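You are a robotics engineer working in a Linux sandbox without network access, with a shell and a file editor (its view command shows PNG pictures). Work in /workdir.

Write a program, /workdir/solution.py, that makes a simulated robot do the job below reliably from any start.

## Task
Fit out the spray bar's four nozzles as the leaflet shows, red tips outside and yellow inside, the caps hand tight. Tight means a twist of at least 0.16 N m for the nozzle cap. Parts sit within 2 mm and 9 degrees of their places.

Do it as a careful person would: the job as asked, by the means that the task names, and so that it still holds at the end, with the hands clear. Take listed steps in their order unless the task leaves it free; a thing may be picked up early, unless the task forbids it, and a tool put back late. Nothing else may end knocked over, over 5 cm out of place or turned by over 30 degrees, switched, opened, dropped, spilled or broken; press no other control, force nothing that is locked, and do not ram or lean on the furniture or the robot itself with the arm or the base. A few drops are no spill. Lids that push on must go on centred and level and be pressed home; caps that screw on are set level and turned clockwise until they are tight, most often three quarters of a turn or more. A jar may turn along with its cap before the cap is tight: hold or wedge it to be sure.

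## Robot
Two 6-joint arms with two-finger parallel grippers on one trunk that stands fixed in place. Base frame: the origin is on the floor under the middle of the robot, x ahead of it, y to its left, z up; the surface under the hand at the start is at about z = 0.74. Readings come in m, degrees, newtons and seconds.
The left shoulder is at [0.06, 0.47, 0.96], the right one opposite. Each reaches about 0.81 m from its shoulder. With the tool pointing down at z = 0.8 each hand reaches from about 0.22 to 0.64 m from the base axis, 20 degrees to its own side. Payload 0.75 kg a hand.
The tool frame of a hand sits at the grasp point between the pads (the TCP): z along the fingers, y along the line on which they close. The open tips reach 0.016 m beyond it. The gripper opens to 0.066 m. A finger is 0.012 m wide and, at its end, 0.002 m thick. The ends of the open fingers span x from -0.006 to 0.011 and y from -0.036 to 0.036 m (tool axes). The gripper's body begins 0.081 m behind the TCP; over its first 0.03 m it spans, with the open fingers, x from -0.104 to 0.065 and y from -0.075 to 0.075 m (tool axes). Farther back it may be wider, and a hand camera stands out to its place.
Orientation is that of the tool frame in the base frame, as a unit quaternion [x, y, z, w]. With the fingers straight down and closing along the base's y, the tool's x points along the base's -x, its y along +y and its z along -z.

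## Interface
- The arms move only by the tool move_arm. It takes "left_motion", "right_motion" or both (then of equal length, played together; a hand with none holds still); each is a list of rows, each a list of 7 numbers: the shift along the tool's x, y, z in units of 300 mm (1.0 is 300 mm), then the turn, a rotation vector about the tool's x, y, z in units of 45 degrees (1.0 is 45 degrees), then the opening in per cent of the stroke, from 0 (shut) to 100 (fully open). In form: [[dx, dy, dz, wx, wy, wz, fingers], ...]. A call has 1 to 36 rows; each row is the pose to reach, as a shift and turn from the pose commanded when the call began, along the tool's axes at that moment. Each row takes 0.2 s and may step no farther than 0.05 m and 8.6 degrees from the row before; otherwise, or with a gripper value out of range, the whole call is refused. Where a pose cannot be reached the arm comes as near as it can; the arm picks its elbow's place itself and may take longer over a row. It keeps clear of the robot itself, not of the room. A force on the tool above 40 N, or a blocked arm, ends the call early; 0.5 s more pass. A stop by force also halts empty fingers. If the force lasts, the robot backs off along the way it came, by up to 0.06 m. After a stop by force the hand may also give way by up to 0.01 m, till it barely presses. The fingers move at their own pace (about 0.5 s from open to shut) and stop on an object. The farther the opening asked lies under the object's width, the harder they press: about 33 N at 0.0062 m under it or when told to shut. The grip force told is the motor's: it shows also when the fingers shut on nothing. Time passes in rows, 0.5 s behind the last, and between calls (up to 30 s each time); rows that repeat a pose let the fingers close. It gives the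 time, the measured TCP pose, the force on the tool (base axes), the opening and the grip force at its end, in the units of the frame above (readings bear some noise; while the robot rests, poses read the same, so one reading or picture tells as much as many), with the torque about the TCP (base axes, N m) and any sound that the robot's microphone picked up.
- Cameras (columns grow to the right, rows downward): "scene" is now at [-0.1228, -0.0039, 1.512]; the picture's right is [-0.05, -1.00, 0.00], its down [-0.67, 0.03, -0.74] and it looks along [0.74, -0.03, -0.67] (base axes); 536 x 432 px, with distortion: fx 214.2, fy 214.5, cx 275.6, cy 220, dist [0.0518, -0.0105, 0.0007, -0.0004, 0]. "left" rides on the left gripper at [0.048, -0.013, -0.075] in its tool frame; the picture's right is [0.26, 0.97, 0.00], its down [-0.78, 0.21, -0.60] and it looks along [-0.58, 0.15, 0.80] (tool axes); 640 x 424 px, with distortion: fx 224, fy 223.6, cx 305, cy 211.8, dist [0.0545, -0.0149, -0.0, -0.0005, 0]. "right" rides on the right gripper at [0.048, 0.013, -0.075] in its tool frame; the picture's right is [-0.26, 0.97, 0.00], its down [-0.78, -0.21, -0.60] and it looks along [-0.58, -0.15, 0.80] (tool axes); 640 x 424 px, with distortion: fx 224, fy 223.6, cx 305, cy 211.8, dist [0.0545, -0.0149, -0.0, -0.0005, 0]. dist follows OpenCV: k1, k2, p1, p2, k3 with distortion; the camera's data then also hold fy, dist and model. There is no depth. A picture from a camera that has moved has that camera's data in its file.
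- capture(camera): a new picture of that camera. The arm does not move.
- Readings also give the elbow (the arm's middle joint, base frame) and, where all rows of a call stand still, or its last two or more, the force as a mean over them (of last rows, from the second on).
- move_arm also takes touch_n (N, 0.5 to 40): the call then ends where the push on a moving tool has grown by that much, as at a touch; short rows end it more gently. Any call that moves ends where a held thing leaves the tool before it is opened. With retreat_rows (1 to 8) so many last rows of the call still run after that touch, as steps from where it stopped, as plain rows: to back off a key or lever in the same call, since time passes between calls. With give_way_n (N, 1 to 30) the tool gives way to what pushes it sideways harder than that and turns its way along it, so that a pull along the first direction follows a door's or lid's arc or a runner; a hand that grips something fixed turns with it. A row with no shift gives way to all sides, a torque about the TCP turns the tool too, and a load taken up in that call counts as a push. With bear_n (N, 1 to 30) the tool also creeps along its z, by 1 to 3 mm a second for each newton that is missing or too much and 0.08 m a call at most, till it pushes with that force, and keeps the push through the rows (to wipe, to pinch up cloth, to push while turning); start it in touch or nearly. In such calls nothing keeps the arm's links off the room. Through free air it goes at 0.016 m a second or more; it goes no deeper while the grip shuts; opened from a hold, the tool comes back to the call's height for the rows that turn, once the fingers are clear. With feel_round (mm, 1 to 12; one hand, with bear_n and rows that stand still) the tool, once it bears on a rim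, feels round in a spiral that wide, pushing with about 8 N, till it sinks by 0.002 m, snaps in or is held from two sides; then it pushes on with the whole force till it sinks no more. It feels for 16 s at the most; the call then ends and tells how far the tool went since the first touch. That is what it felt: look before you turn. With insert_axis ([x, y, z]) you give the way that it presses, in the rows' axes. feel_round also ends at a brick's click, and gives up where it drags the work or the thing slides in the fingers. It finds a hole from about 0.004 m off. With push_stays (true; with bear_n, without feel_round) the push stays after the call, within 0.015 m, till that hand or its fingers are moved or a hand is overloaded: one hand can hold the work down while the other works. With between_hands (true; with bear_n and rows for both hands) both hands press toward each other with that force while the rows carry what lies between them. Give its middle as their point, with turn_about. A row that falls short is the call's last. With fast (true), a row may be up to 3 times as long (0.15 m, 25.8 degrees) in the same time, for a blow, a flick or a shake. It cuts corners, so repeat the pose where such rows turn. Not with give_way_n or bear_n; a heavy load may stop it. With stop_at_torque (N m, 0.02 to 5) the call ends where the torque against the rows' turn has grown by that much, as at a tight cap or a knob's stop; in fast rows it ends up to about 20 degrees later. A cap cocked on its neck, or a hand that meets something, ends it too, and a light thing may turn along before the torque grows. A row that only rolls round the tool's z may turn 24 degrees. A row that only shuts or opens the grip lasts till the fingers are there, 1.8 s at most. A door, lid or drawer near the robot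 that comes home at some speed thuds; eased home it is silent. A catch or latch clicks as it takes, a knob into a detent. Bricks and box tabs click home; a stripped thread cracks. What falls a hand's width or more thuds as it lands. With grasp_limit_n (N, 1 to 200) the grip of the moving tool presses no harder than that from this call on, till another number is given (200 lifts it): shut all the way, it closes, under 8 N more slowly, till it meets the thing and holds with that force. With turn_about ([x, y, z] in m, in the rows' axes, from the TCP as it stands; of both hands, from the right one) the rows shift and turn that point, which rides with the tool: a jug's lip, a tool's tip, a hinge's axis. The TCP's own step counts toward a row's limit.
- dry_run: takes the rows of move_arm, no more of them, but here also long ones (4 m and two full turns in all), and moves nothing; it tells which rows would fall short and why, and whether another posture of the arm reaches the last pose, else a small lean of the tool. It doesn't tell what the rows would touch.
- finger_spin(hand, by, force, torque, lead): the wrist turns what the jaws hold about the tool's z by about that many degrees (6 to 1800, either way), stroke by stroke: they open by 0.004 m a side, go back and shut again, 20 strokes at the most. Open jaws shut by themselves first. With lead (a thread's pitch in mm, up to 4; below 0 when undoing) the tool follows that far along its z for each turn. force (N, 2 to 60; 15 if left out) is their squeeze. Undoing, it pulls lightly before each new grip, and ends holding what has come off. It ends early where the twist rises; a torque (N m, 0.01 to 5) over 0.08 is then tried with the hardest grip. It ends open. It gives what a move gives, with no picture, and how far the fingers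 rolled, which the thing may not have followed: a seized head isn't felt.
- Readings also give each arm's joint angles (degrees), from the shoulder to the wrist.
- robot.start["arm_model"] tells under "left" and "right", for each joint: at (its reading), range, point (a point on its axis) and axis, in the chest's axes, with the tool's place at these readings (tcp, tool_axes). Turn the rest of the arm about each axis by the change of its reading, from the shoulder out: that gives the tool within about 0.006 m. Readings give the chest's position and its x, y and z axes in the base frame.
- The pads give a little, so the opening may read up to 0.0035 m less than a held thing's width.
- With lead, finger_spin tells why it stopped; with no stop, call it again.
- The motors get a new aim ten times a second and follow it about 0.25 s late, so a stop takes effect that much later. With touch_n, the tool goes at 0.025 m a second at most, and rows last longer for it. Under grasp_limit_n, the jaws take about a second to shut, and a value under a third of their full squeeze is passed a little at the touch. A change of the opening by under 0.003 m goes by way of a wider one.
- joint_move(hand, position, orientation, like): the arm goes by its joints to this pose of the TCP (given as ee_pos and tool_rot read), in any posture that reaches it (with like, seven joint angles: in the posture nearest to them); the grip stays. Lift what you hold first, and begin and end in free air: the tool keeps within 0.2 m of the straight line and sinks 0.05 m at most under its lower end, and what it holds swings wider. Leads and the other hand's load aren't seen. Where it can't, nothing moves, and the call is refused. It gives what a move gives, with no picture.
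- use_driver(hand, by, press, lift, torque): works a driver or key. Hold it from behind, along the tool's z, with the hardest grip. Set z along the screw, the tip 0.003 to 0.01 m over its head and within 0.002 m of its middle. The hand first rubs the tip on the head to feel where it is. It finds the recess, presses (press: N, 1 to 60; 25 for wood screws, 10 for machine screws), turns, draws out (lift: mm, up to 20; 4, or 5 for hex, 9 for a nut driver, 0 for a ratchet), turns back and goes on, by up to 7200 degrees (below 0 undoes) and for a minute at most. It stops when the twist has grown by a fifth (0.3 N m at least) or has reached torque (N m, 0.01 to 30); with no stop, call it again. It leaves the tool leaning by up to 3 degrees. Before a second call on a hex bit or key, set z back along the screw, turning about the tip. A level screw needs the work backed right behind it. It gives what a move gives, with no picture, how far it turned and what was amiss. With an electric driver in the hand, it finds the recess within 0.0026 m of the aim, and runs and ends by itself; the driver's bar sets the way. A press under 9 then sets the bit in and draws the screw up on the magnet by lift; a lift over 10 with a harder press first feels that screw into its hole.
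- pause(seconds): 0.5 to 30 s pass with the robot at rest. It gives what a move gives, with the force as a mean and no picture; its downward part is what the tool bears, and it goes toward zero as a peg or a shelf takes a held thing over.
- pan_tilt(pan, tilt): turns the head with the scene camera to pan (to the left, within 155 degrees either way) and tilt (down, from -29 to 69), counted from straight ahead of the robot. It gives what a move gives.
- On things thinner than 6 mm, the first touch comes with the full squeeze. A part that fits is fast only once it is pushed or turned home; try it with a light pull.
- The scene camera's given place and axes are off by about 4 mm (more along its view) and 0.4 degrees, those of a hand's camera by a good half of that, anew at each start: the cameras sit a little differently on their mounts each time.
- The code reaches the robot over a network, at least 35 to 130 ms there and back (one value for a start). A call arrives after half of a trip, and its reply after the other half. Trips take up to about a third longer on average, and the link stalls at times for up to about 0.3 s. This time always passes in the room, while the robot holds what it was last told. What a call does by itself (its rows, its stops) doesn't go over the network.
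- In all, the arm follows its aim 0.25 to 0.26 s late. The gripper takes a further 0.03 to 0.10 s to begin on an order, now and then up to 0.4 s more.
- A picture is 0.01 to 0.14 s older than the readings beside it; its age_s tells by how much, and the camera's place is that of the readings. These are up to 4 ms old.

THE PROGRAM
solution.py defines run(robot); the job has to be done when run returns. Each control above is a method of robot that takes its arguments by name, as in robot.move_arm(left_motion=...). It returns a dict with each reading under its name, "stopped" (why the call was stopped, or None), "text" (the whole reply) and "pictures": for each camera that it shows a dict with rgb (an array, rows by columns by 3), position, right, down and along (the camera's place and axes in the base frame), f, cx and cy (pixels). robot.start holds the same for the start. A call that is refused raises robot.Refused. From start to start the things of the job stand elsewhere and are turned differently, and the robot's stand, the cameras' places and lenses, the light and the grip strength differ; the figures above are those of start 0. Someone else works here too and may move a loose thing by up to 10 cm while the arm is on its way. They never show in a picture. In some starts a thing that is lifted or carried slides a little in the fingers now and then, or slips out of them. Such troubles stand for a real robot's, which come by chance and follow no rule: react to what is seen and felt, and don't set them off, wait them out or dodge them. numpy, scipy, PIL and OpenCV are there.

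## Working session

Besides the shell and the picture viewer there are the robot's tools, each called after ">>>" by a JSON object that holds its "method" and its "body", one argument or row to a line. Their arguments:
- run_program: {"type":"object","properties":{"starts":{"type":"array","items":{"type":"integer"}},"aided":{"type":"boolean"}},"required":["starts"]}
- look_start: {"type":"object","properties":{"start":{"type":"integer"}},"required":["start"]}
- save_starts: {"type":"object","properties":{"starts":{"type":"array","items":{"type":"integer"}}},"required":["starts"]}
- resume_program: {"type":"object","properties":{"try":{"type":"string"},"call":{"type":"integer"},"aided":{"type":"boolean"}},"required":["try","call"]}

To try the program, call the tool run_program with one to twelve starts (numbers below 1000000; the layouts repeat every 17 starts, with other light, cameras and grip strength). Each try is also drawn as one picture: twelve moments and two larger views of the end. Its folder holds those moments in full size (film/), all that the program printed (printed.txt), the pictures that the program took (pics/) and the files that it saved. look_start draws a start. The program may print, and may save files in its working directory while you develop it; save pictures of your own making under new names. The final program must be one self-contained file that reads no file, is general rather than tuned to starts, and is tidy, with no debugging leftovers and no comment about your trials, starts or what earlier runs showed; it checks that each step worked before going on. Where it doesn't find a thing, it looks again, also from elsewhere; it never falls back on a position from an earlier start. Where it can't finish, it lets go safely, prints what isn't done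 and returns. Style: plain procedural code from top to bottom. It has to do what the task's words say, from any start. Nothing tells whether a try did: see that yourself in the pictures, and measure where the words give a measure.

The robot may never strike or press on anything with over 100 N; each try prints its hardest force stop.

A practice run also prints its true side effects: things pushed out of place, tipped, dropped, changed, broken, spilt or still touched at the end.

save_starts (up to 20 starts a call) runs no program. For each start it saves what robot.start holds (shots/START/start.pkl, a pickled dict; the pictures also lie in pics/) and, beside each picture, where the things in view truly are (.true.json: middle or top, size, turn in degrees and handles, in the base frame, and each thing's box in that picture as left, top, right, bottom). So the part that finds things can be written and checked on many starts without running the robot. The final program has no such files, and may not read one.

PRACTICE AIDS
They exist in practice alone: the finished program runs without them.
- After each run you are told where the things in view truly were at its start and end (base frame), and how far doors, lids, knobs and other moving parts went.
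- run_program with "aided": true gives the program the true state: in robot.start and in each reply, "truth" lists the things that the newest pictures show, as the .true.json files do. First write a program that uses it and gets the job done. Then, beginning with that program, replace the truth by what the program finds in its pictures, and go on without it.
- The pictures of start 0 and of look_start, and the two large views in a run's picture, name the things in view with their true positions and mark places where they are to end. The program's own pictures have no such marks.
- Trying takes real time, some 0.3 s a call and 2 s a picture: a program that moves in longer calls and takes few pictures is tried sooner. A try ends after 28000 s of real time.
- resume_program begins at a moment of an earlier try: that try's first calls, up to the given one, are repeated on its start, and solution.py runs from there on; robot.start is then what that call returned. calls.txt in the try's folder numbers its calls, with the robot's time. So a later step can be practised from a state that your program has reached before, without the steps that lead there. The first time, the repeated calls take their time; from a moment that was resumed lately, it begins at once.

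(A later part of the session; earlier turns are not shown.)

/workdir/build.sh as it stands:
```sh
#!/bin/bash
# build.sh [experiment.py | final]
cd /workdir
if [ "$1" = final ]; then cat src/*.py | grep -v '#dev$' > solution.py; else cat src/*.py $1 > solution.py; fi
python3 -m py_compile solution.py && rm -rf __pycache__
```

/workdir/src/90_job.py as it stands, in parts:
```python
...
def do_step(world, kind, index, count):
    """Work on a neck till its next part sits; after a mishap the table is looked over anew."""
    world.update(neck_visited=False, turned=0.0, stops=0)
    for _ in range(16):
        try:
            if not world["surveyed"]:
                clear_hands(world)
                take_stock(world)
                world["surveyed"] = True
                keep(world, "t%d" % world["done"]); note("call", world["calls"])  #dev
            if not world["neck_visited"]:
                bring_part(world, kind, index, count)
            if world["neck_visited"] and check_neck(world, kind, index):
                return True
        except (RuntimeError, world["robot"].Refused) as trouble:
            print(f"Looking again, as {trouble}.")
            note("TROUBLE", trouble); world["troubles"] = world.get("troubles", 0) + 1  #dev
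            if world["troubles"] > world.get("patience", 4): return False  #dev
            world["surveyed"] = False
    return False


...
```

```bash
cd /workdir && sed -i 's/world.get("patience", 4)/world.get("patience", 7)/' src/90_job.py && ./build.sh && free -g && df -h /workdir | tail -1 && du -sh runs
```

```text
               total        used        free      shared  buff/cache   available
Mem:               3           0           3           0           0           3
Swap:              0           0           0
/dev/vda        252G  5.9G   76G   8% /
3.4G	runs
```

>>> {"method": "run_program", "body": {
  "starts": [51,52,53,54,55,56,57,61,66,67],
  "aided": true
}}

```text
start 51: the program ran to its end; ended at 2687 s after 1263 calls; force stops 0; side effects: none; picture: runs/031_start51/film.png
truly, at the start (base frame, m): nozzle strainer middle [0.416, 0.444, 0.752], turned -18.0 degrees; swirl core middle [0.458, 0.193, 0.758], turned 150.0 degrees; red spray tip middle [0.397, -0.113, 0.761], turned -97.0 degrees; nozzle strainer middle [0.42, 0.11, 0.766], turned 74.0 degrees; swirl core middle [0.49, 0.435, 0.747], turned -2.0 degrees; yellow spray tip middle [0.297, -0.193, 0.748], turned 110.0 degrees; nozzle strainer middle [0.329, 0.267, 0.766], turned -161.0 degrees; swirl core middle [0.494, 0.381, 0.758], turned 179.0 degrees; yellow spray tip middle [0.325, -0.128, 0.761], turned -101.0 degrees; nozzle strainer middle [0.285, 0.319, 0.752], turned 78.0 degrees; swirl core middle [0.289, 0.234, 0.744], turned 106.0 degrees; nozzle cap middle [0.494, -0.171, 0.763], turned 151.0 degrees; nozzle cap middle [0.374, 0.235, 0.763], turned 128.0 degrees; nozzle cap middle [0.494, -0.106, 0.763], turned 25.0 degrees; nozzle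 cap middle [0.356, -0.239, 0.749], turned 157.0 degrees; blue spray tip middle [0.44, 0.05, 0.761], turned -90.0 degrees
truly, at the end (base frame, m): red spray tip middle [0.529, -0.025, 0.811], turned -59.0 degrees; yellow spray tip middle [0.529, 0.065, 0.811], turned -119.0 degrees; nozzle cap middle [0.53, 0.065, 0.803], turned 114.0 degrees; nozzle cap middle [0.53, 0.245, 0.803], turned 112.0 degrees; nozzle cap middle [0.53, 0.155, 0.803], turned 1.0 degrees; nozzle cap middle [0.53, -0.025, 0.803], turned -71.0 degrees; service kit box left front ear middle [0.376, -0.48, 0.741], turned to -0.0 degrees (shut 90.0, open 0.0); service kit box wall top middle [0.351, -0.6, 0.741], turned to -0.0 degrees (shut 90.0, open 0.0); service kit box inner wall middle [0.325, -0.6, 0.741], turned to -0.0 degrees (shut 90.0, open 0.0); spark plug packet middle [0.43, -0.375, 0.75], turned -6.0 degrees; service kit box left side middle [0.463, -0.48, 0.741], turned to 0.0 degrees (shut 90.0, open 0.0); service kit box front wall middle [0.378, -0.6, 0.741], turned to -0.0 degrees (shut 90.0, open 0.0); service kit box middle [0.463, -0.6, 0.741], turned -90.0 degrees; service kit box left back ear middle [0.548, -0.48, 0.741], turned to 0.0 degrees (shut 90.0, open 0.0); fuel filter packet middle [0.55, -0.375, 0.75], turned -85.0 degrees; service kit box back wall middle [0.549, -0.6, 0.741], turned to -0.0 degrees (shut 90.0, open 0.0)
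truly, parts that move: service kit box left front ear turns from 90 (shut) to 0 (open) degrees: -0 at the start, -0 to -0 on the way, -0 at the end; service kit box inner wall turns from 90 (shut) to 0 (open) degrees: -0 at the start, -0 to -0 on the way, -0 at the end; service kit box wall top turns from 90 (shut) to 0 (open) degrees: -0 at the start, -0 to -0 on the way, -0 at the end; service kit box front wall turns from 90 (shut) to 0 (open) degrees: -0 at the start, -0 to -0 on the way, -0 at the end; service kit box left side turns from 90 (shut) to 0 (open) degrees: 0 at the start, 0 to 0 on the way, 0 at the end; service kit box left back ear turns from 90 (shut) to 0 (open) degrees: 0 at the start, 0 to 0 on the way, 0 at the end; service kit box left lid wing turns from 90 (shut) to 0 (open) degrees: 0 at the start, 0 to 0 on the way, 0 at the end; service kit box back wall turns from 90 (shut) to 0 (open) degrees: -0 at the start, -0 to -0 on the way, -0 at the end
Looking again, as the robot reports: stopped in row 7 (left hand): the held thing left the tool; the commanded pose is now the measured one.
Looking again, as the fingers missed a core.
Looking again, as the fingers missed a core.
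Looking again, as the fingers missed a core.
Looking again, as the fingers missed a core.
All four nozzles are fitted out, and their caps are tight.

start 52: the program ran to its end; ended at 1712 s after 810 calls; force stops 0; side effects: none; picture: runs/031_start52/film.png
truly, at the start (base frame, m): nozzle strainer middle [0.434, -0.001, 0.766], turned 14.0 degrees; swirl core middle [0.366, -0.222, 0.758], turned -47.0 degrees; red spray tip middle [0.34, -0.02, 0.761], turned -149.0 degrees; nozzle strainer middle [0.31, 0.162, 0.766], turned 49.0 degrees; swirl core middle [0.414, 0.238, 0.758], turned -151.0 degrees; yellow spray tip middle [0.324, -0.344, 0.761], turned -37.0 degrees; nozzle strainer middle [0.365, 0.049, 0.766], turned -90.0 degrees; swirl core middle [0.445, -0.152, 0.758], turned 135.0 degrees; nozzle strainer middle [0.479, 0.015, 0.766], turned -99.0 degrees; swirl core middle [0.314, 0.021, 0.758], turned 7.0 degrees; red spray tip middle [0.398, -0.276, 0.761], turned -86.0 degrees; nozzle cap middle [0.386, -0.059, 0.763], turned 132.0 degrees; nozzle cap middle [0.377, -0.131, 0.763], turned 100.0 degrees; nozzle cap middle [0.507, -0.382, 0.749], turned 143.0 degrees; nozzle cap middle [0.294, -0.14, 0.757], turned 40.0 degrees; blue spray tip middle [0.44, -0.1, 0.761], turned -90.0 degrees
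truly, at the end (base frame, m): red spray tip middle [0.529, 0.095, 0.811], turned -26.0 degrees; yellow spray tip middle [0.53, -0.085, 0.811], turned 149.0 degrees; yellow spray tip middle [0.529, 0.005, 0.811], turned -30.0 degrees; nozzle cap middle [0.529, 0.095, 0.803], turned 83.0 degrees; nozzle cap middle [0.529, 0.005, 0.803], turned 148.0 degrees; nozzle cap middle [0.53, -0.175, 0.803], turned -11.0 degrees; nozzle cap middle [0.53, -0.085, 0.803], turned 27.0 degrees; spark plug packet middle [0.43, -0.525, 0.75], turned -6.0 degrees; service kit box left front ear middle [0.376, -0.63, 0.741], turned to -0.0 degrees (shut 90.0, open 0.0); service kit box left side middle [0.463, -0.63, 0.741], turned to 0.0 degrees (shut 90.0, open 0.0); blue spray tip middle [0.44, -0.284, 0.761], turned -90.0 degrees; fuel filter packet middle [0.55, -0.525, 0.75], turned -85.0 degrees; service kit box left back ear middle [0.548, -0.63, 0.741], turned to 0.0 degrees (shut 90.0, open 0.0); service kit box wall top middle [0.351, -0.75, 0.741], turned to -0.0 degrees (shut 90.0, open 0.0); service kit box inner wall middle [0.325, -0.75, 0.741], turned to -0.0 degrees (shut 90.0, open 0.0); service kit box front wall middle [0.378, -0.75, 0.741], turned to -0.0 degrees (shut 90.0, open 0.0)
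truly, parts that move: service kit box left front ear turns from 90 (shut) to 0 (open) degrees: -0 at the start, -0 to -0 on the way, -0 at the end; service kit box left side turns from 90 (shut) to 0 (open) degrees: 0 at the start, 0 to 0 on the way, 0 at the end; service kit box left back ear turns from 90 (shut) to 0 (open) degrees: 0 at the start, 0 to 0 on the way, 0 at the end; service kit box wall top turns from 90 (shut) to 0 (open) degrees: -0 at the start, -0 to -0 on the way, -0 at the end; service kit box inner wall turns from 90 (shut) to 0 (open) degrees: -0 at the start, -0 to -0 on the way, -0 at the end; service kit box front wall turns from 90 (shut) to 0 (open) degrees: -0 at the start, -0 to -0 on the way, -0 at the end
All four nozzles are fitted out, and their caps are tight.

start 53: the program ran to its end; ended at 2154 s after 1024 calls; force stops 0; side effects: none; picture: runs/031_start53/film.png
truly, at the start (base frame, m): nozzle strainer middle [0.386, 0.069, 0.766], turned -115.0 degrees; swirl core middle [0.445, 0.143, 0.758], turned -147.0 degrees; red spray tip middle [0.485, 0.185, 0.761], turned -174.0 degrees; nozzle strainer middle [0.334, 0.21, 0.752], turned -7.0 degrees; swirl core middle [0.525, 0.249, 0.758], turned 103.0 degrees; yellow spray tip middle [0.485, -0.135, 0.761], turned 21.0 degrees; nozzle strainer middle [0.395, 0.338, 0.752], turned 166.0 degrees; swirl core middle [0.371, 0.176, 0.758], turned -99.0 degrees; yellow spray tip middle [0.395, 0.021, 0.761], turned 105.0 degrees; nozzle strainer middle [0.472, 0.286, 0.766], turned 47.0 degrees; swirl core middle [0.489, 0.016, 0.758], turned -143.0 degrees; red spray tip middle [0.333, -0.308, 0.747], turned 45.0 degrees; nozzle cap middle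 [0.546, -0.333, 0.749], turned -96.0 degrees; nozzle cap middle [0.534, -0.108, 0.763], turned 104.0 degrees; nozzle cap middle [0.49, -0.358, 0.749], turned 54.0 degrees; nozzle cap middle [0.545, -0.244, 0.763], turned 168.0 degrees
truly, at the end (base frame, m): red spray tip middle [0.58, 0.145, 0.811], turned -94.0 degrees; yellow spray tip middle [0.581, -0.035, 0.811], turned 91.0 degrees; yellow spray tip middle [0.58, 0.055, 0.811], turned 56.0 degrees; nozzle cap middle [0.58, -0.035, 0.803], turned -176.0 degrees; nozzle cap middle [0.58, 0.145, 0.803], turned -10.0 degrees; nozzle cap middle [0.58, -0.125, 0.803], turned -160.0 degrees; nozzle cap middle [0.58, 0.055, 0.803], turned 126.0 degrees; service kit box left front ear middle [0.426, -0.58, 0.741], turned to -0.0 degrees (shut 90.0, open 0.0); spark plug packet middle [0.48, -0.475, 0.75], turned -6.0 degrees; service kit box left side middle [0.514, -0.58, 0.741], turned to 0.0 degrees (shut 90.0, open 0.0); service kit box inner wall middle [0.375, -0.7, 0.741], turned to -0.0 degrees (shut 90.0, open 0.0); service kit box wall top middle [0.401, -0.7, 0.741], turned to -0.0 degrees (shut 90.0, open 0.0); service kit box front wall middle [0.428, -0.7, 0.741], turned to -0.0 degrees (shut 90.0, open 0.0); fuel filter packet middle [0.6, -0.475, 0.75], turned -85.0 degrees; blue spray tip middle [0.49, -0.234, 0.761], turned -90.0 degrees; service kit box middle [0.514, -0.7, 0.741], turned -90.0 degrees
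truly, parts that move: service kit box left front ear turns from 90 (shut) to 0 (open) degrees: -0 at the start, -0 to -0 on the way, -0 at the end; service kit box left side turns from 90 (shut) to 0 (open) degrees: 0 at the start, 0 to 0 on the way, 0 at the end; service kit box inner wall turns from 90 (shut) to 0 (open) degrees: -0 at the start, -0 to -0 on the way, -0 at the end; service kit box wall top turns from 90 (shut) to 0 (open) degrees: -0 at the start, -0 to -0 on the way, -0 at the end; service kit box front wall turns from 90 (shut) to 0 (open) degrees: -0 at the start, -0 to -0 on the way, -0 at the end; service kit box left back ear turns from 90 (shut) to 0 (open) degrees: 0 at the start, 0 to 0 on the way, 0 at the end; service kit box back wall turns from 90 (shut) to 0 (open) degrees: -0 at the start, -0 to -0 on the way, -0 at the end; service kit box right front ear turns from 90 (shut) to 0 (open) degrees: -0 at the start, -0 to -0 on the way, -0 at the end
All four nozzles are fitted out, and their caps are tight.

start 54: the program ran to its end; ended at 2014 s after 922 calls; force stops 0; side effects: none; picture: runs/031_start54/film.png
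truly, at the start (base frame, m): nozzle strainer middle [0.453, 0.103, 0.766], turned -117.0 degrees; swirl core middle [0.423, 0.233, 0.758], turned -99.0 degrees; red spray tip middle [0.487, -0.018, 0.761], turned 52.0 degrees; swirl core middle [0.542, 0.082, 0.758], turned 36.0 degrees; yellow spray tip middle [0.528, -0.171, 0.761], turned 46.0 degrees; nozzle strainer middle [0.389, -0.021, 0.766], turned 21.0 degrees; swirl core middle [0.436, 0.047, 0.758], turned -103.0 degrees; yellow spray tip middle [0.475, 0.026, 0.761], turned -167.0 degrees; nozzle strainer middle [0.439, 0.298, 0.766], turned 146.0 degrees; swirl core middle [0.529, 0.281, 0.758], turned 97.0 degrees; red spray tip middle [0.346, -0.223, 0.748], turned 107.0 degrees; nozzle cap middle [0.405, -0.36, 0.749], turned -107.0 degrees; nozzle cap middle [0.465, -0.326, 0.749], turned -9.0 degrees; nozzle cap middle [0.51, -0.117, 0.763], turned 22.0 degrees; nozzle cap middle [0.549, -0.359, 0.749], turned 138.0 degrees; spray bar board middle [0.505, 0.01, 0.752], turned -90.0 degrees
truly, at the end (base frame, m): red spray tip middle [0.58, 0.145, 0.811], turned 63.0 degrees; red spray tip middle [0.346, -0.223, 0.748], turned 107.0 degrees; nozzle cap middle [0.405, -0.36, 0.749], turned -107.0 degrees; nozzle cap middle [0.465, -0.326, 0.749], turned -9.0 degrees; nozzle cap middle [0.51, -0.117, 0.763], turned 22.0 degrees; nozzle cap middle [0.549, -0.359, 0.749], turned 138.0 degrees; spark plug packet middle [0.48, -0.475, 0.75], turned -6.0 degrees; service kit box left front ear middle [0.426, -0.58, 0.741], turned to -0.0 degrees (shut 90.0, open 0.0); service kit box left side middle [0.513, -0.58, 0.741], turned to 0.0 degrees (shut 90.0, open 0.0); service kit box inner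 wall middle [0.375, -0.7, 0.741], turned to -0.0 degrees (shut 90.0, open 0.0); service kit box wall top middle [0.401, -0.7, 0.741], turned to -0.0 degrees (shut 90.0, open 0.0); service kit box front wall middle [0.428, -0.7, 0.741], turned to -0.0 degrees (shut 90.0, open 0.0); fuel filter packet middle [0.6, -0.475, 0.75], turned -85.0 degrees; blue spray tip middle [0.49, -0.234, 0.761], turned -90.0 degrees; service kit box left back ear middle [0.598, -0.58, 0.741], turned to 0.0 degrees (shut 90.0, open 0.0); service kit box middle [0.513, -0.7, 0.741], turned -90.0 degrees
truly, parts that move: service kit box left front ear turns from 90 (shut) to 0 (open) degrees: -0 at the start, -0 to -0 on the way, -0 at the end; service kit box left side turns from 90 (shut) to 0 (open) degrees: 0 at the start, 0 to 0 on the way, 0 at the end; service kit box inner wall turns from 90 (shut) to 0 (open) degrees: -0 at the start, -0 to -0 on the way, -0 at the end; service kit box wall top turns from 90 (shut) to 0 (open) degrees: -0 at the start, -0 to -0 on the way, -0 at the end; service kit box left back ear turns from 90 (shut) to 0 (open) degrees: 0 at the start, 0 to 0 on the way, 0 at the end; service kit box left lid wing turns from 90 (shut) to 0 (open) degrees: 0 at the start, 0 to 0 on the way, 0 at the end; service kit box front wall turns from 90 (shut) to 0 (open) degrees: -0 at the start, -0 to -0 on the way, -0 at the end; service kit box back wall turns from 90 (shut) to 0 (open) degrees: -0 at the start, -0 to -0 on the way, -0 at the end
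Looking again, as the fingers missed a core.
Looking again, as the robot reports: stopped in row 1 (left hand): the held thing left the tool; the commanded pose is now the measured one.
Looking again, as the robot reports: right hand out of reach, approached as far as the arm can.
Looking again, as a red is out of reach.
Looking again, as a red is not where it was.
Looking again, as a red is not where it was.
Looking again, as the robot reports: right hand out of reach, approached as far as the arm can.
Looking again, as a red is not where it was.
Not done: the red of nozzle 4 from the left.
Not done: the cap of nozzle 1 from the left.
Not done: the cap of nozzle 2 from the left.
Not done: the cap of nozzle 3 from the left.
Not done: the cap of nozzle 4 from the left.

start 55: the program ran to its end; ended at 3062 s after 1420 calls; force stops 0; side effects: none; picture: runs/031_start55/film.png
truly, at the start (base frame, m): nozzle strainer middle [0.306, -0.089, 0.766], turned -142.0 degrees; swirl core middle [0.345, 0.064, 0.758], turned 93.0 degrees; swirl core middle [0.442, 0.349, 0.758], turned -67.0 degrees; yellow spray tip middle [0.421, -0.031, 0.761], turned -51.0 degrees; nozzle strainer middle [0.481, -0.067, 0.766], turned -111.0 degrees; swirl core middle [0.346, 0.406, 0.744], turned -118.0 degrees; yellow spray tip middle [0.323, 0.109, 0.761], turned -95.0 degrees; nozzle strainer middle [0.272, 0.227, 0.746], turned 84.0 degrees; swirl core middle [0.322, 0.322, 0.758], turned -109.0 degrees; red spray tip middle [0.483, -0.291, 0.748], turned 24.0 degrees; nozzle cap middle [0.35, -0.279, 0.756], turned 157.0 degrees; nozzle cap middle [0.417, 0.118, 0.763], turned -95.0 degrees; nozzle cap middle [0.343, 0.004, 0.763], turned -3.0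 degrees; nozzle cap middle [0.392, -0.175, 0.763], turned -56.0 degrees; spray bar board middle [0.455, 0.06, 0.752], turned -90.0 degrees; blue spray tip middle [0.44, 0.0, 0.761], turned -90.0 degrees
truly, at the end (base frame, m): red spray tip middle [0.53, -0.075, 0.811], turned 148.0 degrees; yellow spray tip middle [0.529, 0.015, 0.811], turned -28.0 degrees; yellow spray tip middle [0.53, 0.105, 0.811], turned 3.0 degrees; red spray tip middle [0.529, 0.195, 0.811], turned 146.0 degrees; nozzle cap middle [0.53, -0.075, 0.803], turned -161.0 degrees; nozzle cap middle [0.53, 0.195, 0.803], turned -90.0 degrees; nozzle cap middle [0.53, 0.105, 0.803], turned 13.0 degrees; nozzle cap middle [0.53, 0.015, 0.803], turned 117.0 degrees; service kit box left front ear middle [0.376, -0.53, 0.741], turned to -0.0 degrees (shut 90.0, open 0.0); spark plug packet middle [0.43, -0.425, 0.75], turned -6.0 degrees; service kit box left side middle [0.464, -0.53, 0.741], turned to 0.0 degrees (shut 90.0, open 0.0); service kit box inner wall middle [0.325, -0.65, 0.741], turned to -0.0 degrees (shut 90.0, open 0.0); service kit box wall top middle [0.351, -0.65, 0.741], turned to -0.0 degrees (shut 90.0, open 0.0); service kit box front wall middle [0.378, -0.65, 0.741], turned to -0.0 degrees (shut 90.0, open 0.0); service kit box middle [0.464, -0.65, 0.741], turned -90.0 degrees; fuel filter packet middle [0.55, -0.425, 0.75], turned -85.0 degrees
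truly, parts that move: service kit box left front ear turns from 90 (shut) to 0 (open) degrees: -0 at the start, -0 to -0 on the way, -0 at the end; service kit box left side turns from 90 (shut) to 0 (open) degrees: 0 at the start, 0 to 0 on the way, 0 at the end; service kit box inner wall turns from 90 (shut) to 0 (open) degrees: -0 at the start, -0 to -0 on the way, -0 at the end; service kit box left back ear turns from 90 (shut) to 0 (open) degrees: 0 at the start, 0 to 0 on the way, 0 at the end; service kit box front wall turns from 90 (shut) to 0 (open) degrees: -0 at the start, -0 to -0 on the way, -0 at the end; service kit box left lid wing turns from 90 (shut) to 0 (open) degrees: 0 at the start, 0 to 0 on the way, 0 at the end; service kit box wall top turns from 90 (shut) to 0 (open) degrees: -0 at the start, -0 to -0 on the way, -0 at the end; service kit box back wall turns from 90 (shut) to 0 (open) degrees: -0 at the start, -0 to -0 on the way, -0 at the end
Looking again, as a strainer is not where it was.
Looking again, as a strainer is not where it was.
Looking again, as no loose strainer was found.
Looking again, as no loose strainer was found.
Looking again, as no loose strainer was found.
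Looking again, as the fingers missed a core.
Looking again, as the robot reports: right hand out of reach, approached as far as the arm can.
All four nozzles are fitted out, and their caps are tight.

start 56: the program ran to its end; ended at 1970 s after 961 calls; force stops 0; side effects: none; picture: runs/031_start56/film.png
truly, at the start (base frame, m): nozzle strainer middle [0.579, 0.273, 0.766], turned -114.0 degrees; swirl core middle [0.544, -0.199, 0.758], turned 69.0 degrees; nozzle strainer middle [0.538, 0.021, 0.766], turned -24.0 degrees; swirl core middle [0.478, -0.181, 0.758], turned 17.0 degrees; nozzle strainer middle [0.521, 0.318, 0.766], turned -140.0 degrees; swirl core middle [0.371, 0.178, 0.758], turned -43.0 degrees; yellow spray tip middle [0.415, -0.308, 0.761], turned 70.0 degrees; nozzle strainer middle [0.335, 0.121, 0.752], turned -95.0 degrees; swirl core middle [0.347, 0.089, 0.747], turned 30.0 degrees; red spray tip middle [0.41, 0.02, 0.761], turned 7.0 degrees; nozzle cap middle [0.398, 0.082, 0.763], turned 120.0 degrees; nozzle cap middle [0.51, 0.179, 0.763], turned 157.0 degrees; nozzle cap middle [0.332, -0.253, 0.755], turned -83.0 degrees; nozzle cap middle [0.468, -0.344, 0.749], turned 36.0 degrees; blue spray tip middle [0.49, -0.05, 0.761], turned -90.0 degrees; spray bar board middle [0.505, 0.01, 0.752], turned -90.0 degrees
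truly, at the end (base frame, m): red spray tip middle [0.579, 0.144, 0.811], turned -119.0 degrees; yellow spray tip middle [0.579, 0.055, 0.811], turned 118.0 degrees; yellow spray tip middle [0.58, -0.035, 0.811], turned 177.0 degrees; nozzle cap middle [0.58, 0.055, 0.803], turned 66.0 degrees; nozzle cap middle [0.58, 0.145, 0.803], turned -102.0 degrees; nozzle cap middle [0.58, -0.035, 0.803], turned -13.0 degrees; nozzle cap middle [0.58, -0.125, 0.803], turned 27.0 degrees; spark plug packet middle [0.48, -0.475, 0.75], turned -6.0 degrees; service kit box left front ear middle [0.426, -0.58, 0.741], turned to -0.0 degrees (shut 90.0, open 0.0); service kit box left side middle [0.513, -0.58, 0.741], turned to 0.0 degrees (shut 90.0, open 0.0); service kit box inner wall middle [0.375, -0.7, 0.741], turned to -0.0 degrees (shut 90.0, open 0.0); service kit box wall top middle [0.401, -0.7, 0.741], turned to -0.0 degrees (shut 90.0, open 0.0); service kit box front wall middle [0.428, -0.7, 0.741], turned to -0.0 degrees (shut 90.0, open 0.0); fuel filter packet middle [0.6, -0.475, 0.75], turned -85.0 degrees; blue spray tip middle [0.49, -0.234, 0.761], turned -90.0 degrees; service kit box left back ear middle [0.598, -0.58, 0.741], turned to 0.0 degrees (shut 90.0, open 0.0)
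truly, parts that move: service kit box left front ear turns from 90 (shut) to 0 (open) degrees: -0 at the start, -0 to -0 on the way, -0 at the end; service kit box left side turns from 90 (shut) to 0 (open) degrees: 0 at the start, 0 to 0 on the way, 0 at the end; service kit box inner wall turns from 90 (shut) to 0 (open) degrees: -0 at the start, -0 to -0 on the way, -0 at the end; service kit box wall top turns from 90 (shut) to 0 (open) degrees: -0 at the start, -0 to -0 on the way, -0 at the end; service kit box front wall turns from 90 (shut) to 0 (open) degrees: -0 at the start, -0 to -0 on the way, -0 at the end; service kit box left back ear turns from 90 (shut) to 0 (open) degrees: 0 at the start, 0 to 0 on the way, 0 at the end; service kit box left lid wing turns from 90 (shut) to 0 (open) degrees: 0 at the start, 0 to 0 on the way, 0 at the end
All four nozzles are fitted out, and their caps are tight.

start 57: the program ran to its end; ended at 2440 s after 1145 calls; force stops 0; side effects: none; picture: runs/031_start57/film.png
truly, at the start (base frame, m): nozzle strainer middle [0.357, 0.259, 0.766], turned 73.0 degrees; swirl core middle [0.297, -0.244, 0.747], turned 167.0 degrees; red spray tip middle [0.451, -0.428, 0.748], turned 94.0 degrees; nozzle strainer middle [0.46, 0.25, 0.766], turned 118.0 degrees; swirl core middle [0.408, 0.061, 0.758], turned 100.0 degrees; nozzle strainer middle [0.327, -0.116, 0.766], turned -88.0 degrees; yellow spray tip middle [0.408, -0.206, 0.761], turned -112.0 degrees; nozzle strainer middle [0.404, 0.22, 0.766], turned 111.0 degrees; swirl core middle [0.345, 0.048, 0.758], turned -97.0 degrees; red spray tip middle [0.29, -0.16, 0.748], turned 18.0 degrees; nozzle cap middle [0.288, -0.012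, 0.755], turned -86.0 degrees; nozzle cap middle [0.379, -0.141, 0.763], turned -109.0 degrees; nozzle cap middle [0.35, -0.265, 0.763], turned -38.0 degrees; nozzle cap middle [0.42, -0.022, 0.763], turned 42.0 degrees; blue spray tip middle [0.44, -0.1, 0.761], turned -90.0 degrees; spray bar board middle [0.455, -0.04, 0.752], turned -90.0 degrees
truly, at the end (base frame, m): yellow spray tip middle [0.531, -0.084, 0.811], turned 1.0 degrees; yellow spray tip middle [0.53, 0.006, 0.811], turned 21.0 degrees; red spray tip middle [0.53, 0.096, 0.811], turned -90.0 degrees; nozzle cap middle [0.53, 0.096, 0.803], turned 62.0 degrees; nozzle cap middle [0.53, -0.084, 0.803], turned 3.0 degrees; nozzle cap middle [0.531, -0.174, 0.803], turned -124.0 degrees; nozzle cap middle [0.53, 0.006, 0.803], turned 43.0 degrees; spark plug packet middle [0.43, -0.525, 0.75], turned -6.0 degrees; service kit box left front ear middle [0.376, -0.63, 0.741], turned to -0.0 degrees (shut 90.0, open 0.0); service kit box left side middle [0.463, -0.63, 0.741], turned to 0.0 degrees (shut 90.0, open 0.0); blue spray tip middle [0.44, -0.284, 0.761], turned -90.0 degrees; fuel filter packet middle [0.55, -0.525, 0.75], turned -85.0 degrees; service kit box left back ear middle [0.548, -0.63, 0.741], turned to 0.0 degrees (shut 90.0, open 0.0); service kit box inner wall middle [0.325, -0.75, 0.741], turned to -0.0 degrees (shut 90.0, open 0.0); service kit box wall top middle [0.351, -0.75, 0.741], turned to -0.0 degrees (shut 90.0, open 0.0); service kit box front wall middle [0.378, -0.75, 0.741], turned to -0.0 degrees (shut 90.0, open 0.0)
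truly, parts that move: service kit box left front ear turns from 90 (shut) to 0 (open) degrees: -0 at the start, -0 to -0 on the way, -0 at the end; service kit box left side turns from 90 (shut) to 0 (open) degrees: 0 at the start, 0 to 0 on the way, 0 at the end; service kit box left back ear turns from 90 (shut) to 0 (open) degrees: 0 at the start, 0 to 0 on the way, 0 at the end; service kit box inner wall turns from 90 (shut) to 0 (open) degrees: -0 at the start, -0 to -0 on the way, -0 at the end; service kit box wall top turns from 90 (shut) to 0 (open) degrees: -0 at the start, -0 to -0 on the way, -0 at the end; service kit box front wall turns from 90 (shut) to 0 (open) degrees: -0 at the start, -0 to -0 on the way, -0 at the end; service kit box left lid wing turns from 90 (shut) to 0 (open) degrees: 0 at the start, 0 to 0 on the way, 0 at the end; service kit box back wall turns from 90 (shut) to 0 (open) degrees: -0 at the start, -0 to -0 on the way, -0 at the end
Looking again, as the fingers missed a strainer.
Looking again, as the robot reports: stopped in row 9 (right hand): the held thing left the tool; the commanded pose is now the measured one.
Looking again, as the fingers missed a core.
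All four nozzles are fitted out, and their caps are tight.

start 61: the program ran to its end; ended at 1743 s after 801 calls; force stops 0; side effects: none; picture: runs/031_start61/film.png
truly, at the start (base frame, m): nozzle strainer middle [0.467, 0.398, 0.746], turned 130.0 degrees; swirl core middle [0.412, 0.187, 0.758], turned 51.0 degrees; red spray tip middle [0.37, 0.095, 0.761], turned -121.0 degrees; nozzle strainer middle [0.34, 0.241, 0.766], turned -163.0 degrees; swirl core middle [0.478, -0.017, 0.758], turned 126.0 degrees; yellow spray tip middle [0.382, 0.015, 0.761], turned -47.0 degrees; nozzle strainer middle [0.316, 0.001, 0.766], turned -42.0 degrees; swirl core middle [0.507, 0.254, 0.758], turned 38.0 degrees; yellow spray tip middle [0.37, -0.175, 0.761], turned -46.0 degrees; nozzle strainer middle [0.277, 0.156, 0.746], turned -49.0 degrees; swirl core middle [0.489, 0.149, 0.758], turned 161.0 degrees; red spray tip middle [0.468, -0.287, 0.748], turned -163.0 degrees; nozzle cap middle [0.318, -0.279, 0.749], turned -54.0 degrees; nozzle cap middle [0.405, -0.096, 0.763], turned -70.0 degrees; nozzle cap middle [0.294, 0.095, 0.757], turned -25.0 degrees; nozzle cap middle [0.308, -0.129, 0.763], turned -34.0 degrees
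truly, at the end (base frame, m): swirl core middle [0.412, 0.187, 0.758], turned 51.0 degrees; red spray tip middle [0.37, 0.095, 0.761], turned -120.0 degrees; nozzle strainer middle [0.357, -0.044, 0.76], turned -104.0 degrees; yellow spray tip middle [0.382, 0.015, 0.761], turned -47.0 degrees; yellow spray tip middle [0.37, -0.175, 0.761], turned -46.0 degrees; nozzle strainer middle [0.53, 0.195, 0.784], turned -2.0 degrees; swirl core middle [0.489, 0.149, 0.758], turned 161.0 degrees; red spray tip middle [0.468, -0.287, 0.748], turned -163.0 degrees; nozzle cap middle [0.318, -0.279, 0.749], turned -54.0 degrees; nozzle cap middle [0.405, -0.096, 0.763], turned -70.0 degrees; nozzle cap middle [0.294, 0.095, 0.757], turned -25.0 degrees; nozzle cap middle [0.308, -0.129, 0.763], turned -34.0 degrees; service kit box left front ear middle [0.376, -0.53, 0.741], turned to -0.0 degrees (shut 90.0, open 0.0); spark plug packet middle [0.43, -0.425, 0.75], turned -6.0 degrees; service kit box left side middle [0.463, -0.53, 0.741], turned to 0.0 degrees (shut 90.0, open 0.0); service kit box wall top middle [0.351, -0.65, 0.741], turned to -0.0 degrees (shut 90.0, open 0.0)
truly, parts that move: service kit box left front ear turns from 90 (shut) to 0 (open) degrees: -0 at the start, -0 to -0 on the way, -0 at the end; service kit box left side turns from 90 (shut) to 0 (open) degrees: 0 at the start, 0 to 0 on the way, 0 at the end; service kit box inner wall turns from 90 (shut) to 0 (open) degrees: -0 at the start, -0 to -0 on the way, -0 at the end; service kit box wall top turns from 90 (shut) to 0 (open) degrees: -0 at the start, -0 to -0 on the way, -0 at the end; service kit box front wall turns from 90 (shut) to 0 (open) degrees: -0 at the start, -0 to -0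 on the way, -0 at the end
Looking again, as a strainer is not where it was.
Looking again, as a strainer is not where it was.
Looking again, as a strainer is not where it was.
Looking again, as a strainer is not where it was.
Looking again, as no loose strainer was found.
Looking again, as no loose strainer was found.
Looking again, as no loose strainer was found.
Looking again, as no loose strainer was found.
Not done: the strainer of nozzle 4 from the left.
Not done: the core of nozzle 1 from the left.
Not done: the core of nozzle 2 from the left.
Not done: the core of nozzle 3 from the left.
Not done: the core of nozzle 4 from the left.
Not done: the red of nozzle 1 from the left.
Not done: the yellow of nozzle 2 from the left.
Not done: the yellow of nozzle 3 from the left.
Not done: the red of nozzle 4 from the left.
Not done: the cap of nozzle 1 from the left.
Not done: the cap of nozzle 2 from the left.
Not done: the cap of nozzle 3 from the left.
Not done: the cap of nozzle 4 from the left.

start 66: the program ran to its end; ended at 2128 s after 1006 calls; force stops 0; side effects: none; picture: runs/031_start66/film.png
truly, at the start (base frame, m): nozzle strainer middle [0.409, 0.276, 0.766], turned 98.0 degrees; swirl core middle [0.482, -0.086, 0.758], turned 171.0 degrees; red spray tip middle [0.423, 0.144, 0.761], turned -37.0 degrees; nozzle strainer middle [0.481, 0.298, 0.752], turned 120.0 degrees; swirl core middle [0.3, 0.034, 0.747], turned -87.0 degrees; yellow spray tip middle [0.286, -0.167, 0.748], turned 60.0 degrees; nozzle strainer middle [0.332, 0.254, 0.766], turned 92.0 degrees; swirl core middle [0.402, -0.135, 0.758], turned 51.0 degrees; yellow spray tip middle [0.325, 0.083, 0.761], turned 83.0 degrees; nozzle strainer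 middle [0.45, 0.238, 0.766], turned 39.0 degrees; swirl core middle [0.378, 0.067, 0.758], turned -45.0 degrees; red spray tip middle [0.309, -0.113, 0.761], turned 9.0 degrees; nozzle cap middle [0.466, -0.039, 0.763], turned 177.0 degrees; nozzle cap middle [0.359, -0.221, 0.763], turned -23.0 degrees; nozzle cap middle [0.293, -0.24, 0.756], turned -110.0 degrees; nozzle cap middle [0.483, -0.41, 0.749], turned 89.0 degrees
truly, at the end (base frame, m): red spray tip middle [0.529, 0.095, 0.811], turned -120.0 degrees; yellow spray tip middle [0.529, -0.085, 0.811], turned -58.0 degrees; yellow spray tip middle [0.529, 0.005, 0.811], turned 177.0 degrees; nozzle cap middle [0.53, 0.095, 0.803], turned 73.0 degrees; nozzle cap middle [0.53, 0.005, 0.803], turned 136.0 degrees; nozzle cap middle [0.53, -0.085, 0.803], turned -143.0 degrees; nozzle cap middle [0.53, -0.175, 0.803], turned -122.0 degrees; spark plug packet middle [0.43, -0.525, 0.75], turned -6.0 degrees; service kit box left front ear middle [0.376, -0.63, 0.741], turned to -0.0 degrees (shut 90.0, open 0.0); service kit box left side middle [0.463, -0.63, 0.741], turned to 0.0 degrees (shut 90.0, open 0.0); blue spray tip middle [0.44, -0.284, 0.761], turned -90.0 degrees; fuel filter packet middle [0.55, -0.525, 0.75], turned -85.0 degrees; service kit box left back ear middle [0.548, -0.63, 0.741], turned to 0.0 degrees (shut 90.0, open 0.0); service kit box inner wall middle [0.325, -0.75, 0.741], turned to -0.0 degrees (shut 90.0, open 0.0); service kit box wall top middle [0.351, -0.75, 0.741], turned to -0.0 degrees (shut 90.0, open 0.0); service kit box front wall middle [0.378, -0.75, 0.741], turned to -0.0 degrees (shut 90.0, open 0.0)
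truly, parts that move: service kit box left front ear turns from 90 (shut) to 0 (open) degrees: -0 at the start, -0 to -0 on the way, -0 at the end; service kit box left side turns from 90 (shut) to 0 (open) degrees: 0 at the start, 0 to 0 on the way, 0 at the end; service kit box left back ear turns from 90 (shut) to 0 (open) degrees: 0 at the start, 0 to 0 on the way, 0 at the end; service kit box left lid wing turns from 90 (shut) to 0 (open) degrees: 0 at the start, 0 to 0 on the way, 0 at the end; service kit box front wall turns from 90 (shut) to 0 (open) degrees: -0 at the start, -0 to -0 on the way, -0 at the end; service kit box wall top turns from 90 (shut) to 0 (open) degrees: -0 at the start, -0 to -0 on the way, -0 at the end; service kit box inner wall turns from 90 (shut) to 0 (open) degrees: -0 at the start, -0 to -0 on the way, -0 at the end; service kit box back wall turns from 90 (shut) to 0 (open) degrees: -0 at the start, -0 to -0 on the way, -0 at the end
Looking again, as a yellow is not where it was.
All four nozzles are fitted out, and their caps are tight.

start 67: the program ran to its end; ended at 1652 s after 740 calls; force stops 0; side effects: bar core3 on the floor; picture: runs/031_start67/film.png
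truly, at the start (base frame, m): nozzle strainer middle [0.403, -0.222, 0.766], turned -172.0 degrees; swirl core middle [0.443, 0.003, 0.758], turned -54.0 degrees; red spray tip middle [0.562, -0.371, 0.748], turned -171.0 degrees; nozzle strainer middle [0.512, -0.009, 0.766], turned -2.0 degrees; swirl core middle [0.347, 0.079, 0.747], turned -29.0 degrees; yellow spray tip middle [0.441, -0.322, 0.761], turned -172.0 degrees; nozzle strainer middle [0.337, -0.045, 0.752], turned -52.0 degrees; swirl core middle [0.553, 0.245, 0.758], turned 14.0 degrees; yellow spray tip middle [0.525, 0.039, 0.761], turned 141.0 degrees; swirl core middle [0.381, 0.263, 0.758], turned -18.0 degrees; red spray tip middle [0.588, -0.249, 0.761], turned 97.0 degrees; nozzle cap middle [0.471, -0.416, 0.749], turned 124.0 degrees; nozzle cap middle [0.466, 0.131, 0.763], turned -127.0 degrees; nozzle cap middle [0.394, 0.041, 0.763], turned 35.0 degrees; nozzle cap middle [0.472, -0.057, 0.763], turned -169.0 degrees; blue spray tip middle [0.49, -0.284, 0.761], turned -90.0 degrees
truly, at the end (base frame, m): red spray tip middle [0.562, -0.371, 0.748], turned -171.0 degrees; yellow spray tip middle [0.441, -0.322, 0.761], turned -172.0 degrees; yellow spray tip middle [0.525, 0.039, 0.761], turned 141.0 degrees; nozzle cap middle [0.471, -0.416, 0.749], turned 124.0 degrees; nozzle cap middle [0.466, 0.131, 0.763], turned -127.0 degrees; nozzle cap middle [0.394, 0.041, 0.763], turned 35.0 degrees; nozzle cap middle [0.472, -0.057, 0.763], turned -169.0 degrees; spark plug packet middle [0.48, -0.525, 0.75], turned -6.0 degrees; service kit box left front ear middle [0.426, -0.63, 0.741], turned to -0.0 degrees (shut 90.0, open 0.0); service kit box left side middle [0.513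, -0.63, 0.741], turned to 0.0 degrees (shut 90.0, open 0.0); fuel filter packet middle [0.6, -0.525, 0.75], turned -85.0 degrees; service kit box inner wall middle [0.375, -0.75, 0.741], turned to -0.0 degrees (shut 90.0, open 0.0); service kit box wall top middle [0.401, -0.75, 0.741], turned to -0.0 degrees (shut 90.0, open 0.0); service kit box front wall middle [0.428, -0.75, 0.741], turned to -0.0 degrees (shut 90.0, open 0.0); service kit box left back ear middle [0.598, -0.63, 0.741], turned to 0.0 degrees (shut 90.0, open 0.0); service kit box middle [0.513, -0.75, 0.741], turned -90.0 degrees
truly, parts that move: service kit box left front ear turns from 90 (shut) to 0 (open) degrees: -0 at the start, -0 to -0 on the way, -0 at the end; service kit box left side turns from 90 (shut) to 0 (open) degrees: 0 at the start, 0 to 0 on the way, 0 at the end; service kit box inner wall turns from 90 (shut) to 0 (open) degrees: -0 at the start, -0 to -0 on the way, -0 at the end; service kit box left back ear turns from 90 (shut) to 0 (open) degrees: 0 at the start, 0 to 0 on the way, 0 at the end; service kit box left lid wing turns from 90 (shut) to 0 (open) degrees: 0 at the start, 0 to 0 on the way, 0 at the end; service kit box front wall turns from 90 (shut) to 0 (open) degrees: -0 at the start, -0 to -0 on the way, -0 at the end; service kit box wall top turns from 90 (shut) to 0 (open) degrees: -0 at the start, -0 to -0 on the way, -0 at the end; service kit box back wall turns from 90 (shut) to 0 (open) degrees: -0 at the start, -0 to -0 on the way, -0 at the end
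Looking again, as the fingers missed a core.
Looking again, as the fingers missed a core.
Looking again, as the robot reports: left hand out of reach, approached as far as the arm can.
Looking again, as no loose core was found.
Looking again, as no loose core was found.
Looking again, as no loose core was found.
Looking again, as no loose core was found.
Looking again, as no loose core was found.
Not done: the core of nozzle 3 from the left.
Not done: the core of nozzle 4 from the left.
Not done: the red of nozzle 1 from the left.
Not done: the yellow of nozzle 2 from the left.
Not done: the yellow of nozzle 3 from the left.
Not done: the red of nozzle 4 from the left.
Not done: the cap of nozzle 1 from the left.
Not done: the cap of nozzle 2 from the left.
Not done: the cap of nozzle 3 from the left.
Not done: the cap of nozzle 4 from the left.
```

```bash
cd /workdir; cat nt.sh; grep -n "TROUBLE" runs/031_start67/notes.txt | head -3; grep -n -B9 "TROUBLE" runs/031_start67/notes.txt | cut -c1-230 | head -60
```

```text
#!/bin/bash
# nt.sh run fromstep tostep [grep -v pattern]
awk -v a=$2 -v b=$3 '/^STEP/{s=$2} s>=a&&s<=b' /workdir/runs/*$1/notes.txt | grep -v "^ [ -][-0-9]\|^board\|^fingers\|^reset\|^  neck\|^calib${4:+\\|$4}" | sed 's/  */ /g; s/\[ /[/g; s/ \]/]/g; s/str [0-9,-]*,78[45] t[0-9] y[-0-9]*;\?//; s/\( t[0-9]*\) y[-0-9]*/\1/g; s/\(\.[0-9]\)[0-9]\([] ]\)/\1\2/g; s/; the commanded pose.*//' | cut -c1-150
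76:TROUBLE the fingers missed a core
89:TROUBLE the fingers missed a core
100:TROUBLE the robot reports: left hand out of reach, approached as far as the arm can
67-  open 58 T:str 580,-176,784 t0 y-22
68-  on neck 59 strainer 0.71 [ 0.02 -0.29 -1.59] other 0.42 [-0.74  0.78 13.43] 87.19 T:str 580,-176,784 t0 y-22
69-STEP 4 core 0 call 175 time 338.7
70-  direct 12.0
71-  refit 61 0.89 [ 0.01 -0.06  0.01]
72-  touch 0.94
73-  refit 62 0.88 [0.04 0.06 0.  ]
74-  pick left core [255  32   0] err [-0.3  -0.19 -0.57] 2 T:cor 381,263,758 t0 y-18
75-  closed 0.0 [-0.71  0.43 -1.05]
76:TROUBLE the fingers missed a core
--
80-calibration [-0.1  1.1  0.3 -0.1  0.1  0.  -0.8 -0.3  0.1  3.6 -0.6 -4.3  0.3  0.1  0.  -0.1  0.3  0.   0.  -1.1 -0.9 -0.3  0.  -0.  -0.2 -0.3 -0.1  0.   1.  -0.1 -0.2  0.2  0.3 -0.1 -0.   0.   0.7  0.3 -0.2] 0.8 0.63
81-parts red 0.76 t0 red 0.72 t0 blu 0.81 t0 blu 0.77 t0 yel 0.82 t0 yel 0.84 t0 cor 0.83 t0 cor 0.83 t0 cor 0.74 t37 cap 0.75 t0 cap 0.70 t0 cap 0.63 t0 cap 0.66 t0 cap 0.52 t134 str 0.47 t143 str 0.46 t157
82-call 248
83-  direct 12.0
84-  refit 91 0.89 [0.05 0.05 0.05]
85-  touch 0.76
86-  refit 92 0.89 [-0.09  0.02 -0.  ]
87-  pick left core [15 32  0] err [ 0.92 -0.48 -0.92] 1 T:cor 553,245,758 t0 y14
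88-  closed 0.0 [ 1.56 -1.13  0.59]
89:TROUBLE the fingers missed a core
--
91-fingers left [-0.  0.  0.] 0.95
92-fingers right [-0.    0.    0.02] 0.94
93-calibration [-0.1  1.2  0.5 -0.1  0.1  0.  -0.8 -0.4  0.2  3.5 -0.7 -4.2  0.4 -0.1 -0.  -0.1  0.2  0.  -0.  -1.3 -1.2 -0.2 -0.  -0.  -0.2 -0.2 -0.1 -0.1  1.1  0.  -0.   0.4  0.5 -0.1 -0.1 -0.   0.8  0.6 -0.2] 0.79 0.63
94-parts red 0.76 t0 red 0.73 t0 red 0.46 t148 blu 0.81 t0 blu 0.78 t0 yel 0.82 t0 yel 0.83 t0 cor 0.84 t0 cor 0.75 t38 cap 0.73 t0 cap 0.69 t0 cap 0.63 t0 cap 0.66 t0 cap 0.49 t134 str 0.43 t95 str 0.47 t142 str 0.46 t88
95-call 321
96-  inspect core [121, 122, 123, 124] 0.72 [347.5   76.25 746.93] tilt 35.26 176.76 T:cor 347,79,747 t36 y-28
97-  direct -inf
98-  indirect 8.85
99-HINDRANCE left hand out of reach, approached as far as the arm can row 27 (row 27: the arm would meet the robot's body; short by 0.006 m and 0.0 degrees)
100:TROUBLE the robot reports: left hand out of reach, approached as far as the arm can
--
143-   top [579.67   1.31 809.28] foot [-7.45 -0.18  4.23] err [2.05 1.35 6.28] 1
144-  in hand 172 0.73 [ 0.33 -0.    0.97] turn 7.21 T:cor 578,3,815 t10 y-18
145-  neck 172 [ 0.04 -0.84  0.54 -0.   -0.04 -0.05] bar [75.07 -0.45] local [-0.03  0.1 ] 0.53 0.53
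146-   top [579.17   1.13 808.47] foot [-7.56 -0.05  4.17] err [ 0.03  0.5  -0.98] 1
147-  down core 0 [ 0.43  0.3  -1.9 ] left 2.87 173 T:cor 580,5,809 t9 y-18;str 580,5,784 t0 y-7
148-  down core 1.0 [ 1.38 -0.73 -3.47] left 1.3 174 T:cor 581,5,808 t8 y-18;str 580,6,784 t0 y-7
149-  open 175 T:cor 581,5,800 t0 y-17;str 580,5,784 t0 y-7
150-  on neck 176 core 0.64 [0.12 0.19 1.3 ] other 0.67 [ 0.27  0.32 10.06] 15.92 T:cor 581,5,800 t0 y-17;str 580,5,784 t0 y-7
151-STEP 6 core 2 call 481 time 1066.9
152:TROUBLE no loose core was found
153-board 0.11 [504. -44. 754.] 0.0
154-fingers left [ 0.    0.   -0.01] 0.95
155-fingers right [ 0.07  0.02 -0.14] 0.95
156-calibration [-0.2  1.   0.7 -0.  -0.   0.  -0.8 -0.1 -0.   3.6 -0.6 -4.3  0.4 -0.1 -0.2 -0.1  0.2  0.   0.  -1.  -0.7 -0.2 -0.  -0.  -0.3 -0.2 -0.   0.   1.  -0.  -0.3  0.4  0.2  0.   0.   0.   0.8  0.2 -0.3] 0.79 0.64
157-parts red 0.75 t0 red 0.72 t0 red 0.44 t144 blu 0.80 t0 blu 0.77 t0 yel 0.82 t0 yel 0.86 t0 cor 0.43 t85 cap 0.75 t0 cap 0.68 t0 cap 0.65 t0 cap 0.67 t0 str 0.43 t95 str 0.45 t145 str 0.46 t89
158-call 544
159-  inspect core [206, 207, 208, 209] 0.21 [ 508.91 -525.99  744.02] tilt 0.0 -142.88 T:
160:TROUBLE no loose core was found
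161-board 0.11 [504. -44. 754.] 0.0
162-fingers left [ 0. -0. -0.] 0.95
163-fingers right [-0.   -0.    0.02] 0.94
164-calibration [-0.1  1.3  0.7 -0.1  0.1  0.  -0.8 -0.3  0.2  3.5 -0.7 -4.2  0.5 -0.1  0.  -0.1  0.2  0.   0.  -1.4 -0.8 -0.2 -0.1 -0.  -0.2 -0.2 -0.1  0.1  1.  -0.1 -0.2  0.2  0.3  0.  -0.  -0.   0.6  0.5 -0.2] 0.8 0.65
165-parts red 0.76 t0 red 0.74 t0 red 0.43 t151 red 0.46 t131 blu 0.81 t0 blu 0.78 t0 yel 0.83 t0 yel 0.83 t0 cap 0.75 t0 cap 0.68 t0 cap 0.63 t0 cap 0.66 t0 str 0.46 t142 str 0.46 t89
166-call 616
167:TROUBLE no loose core was found
168-board 0.11 [504. -44. 754.] 0.0
169-fingers left [ 0. -0. -0.] 0.95
```

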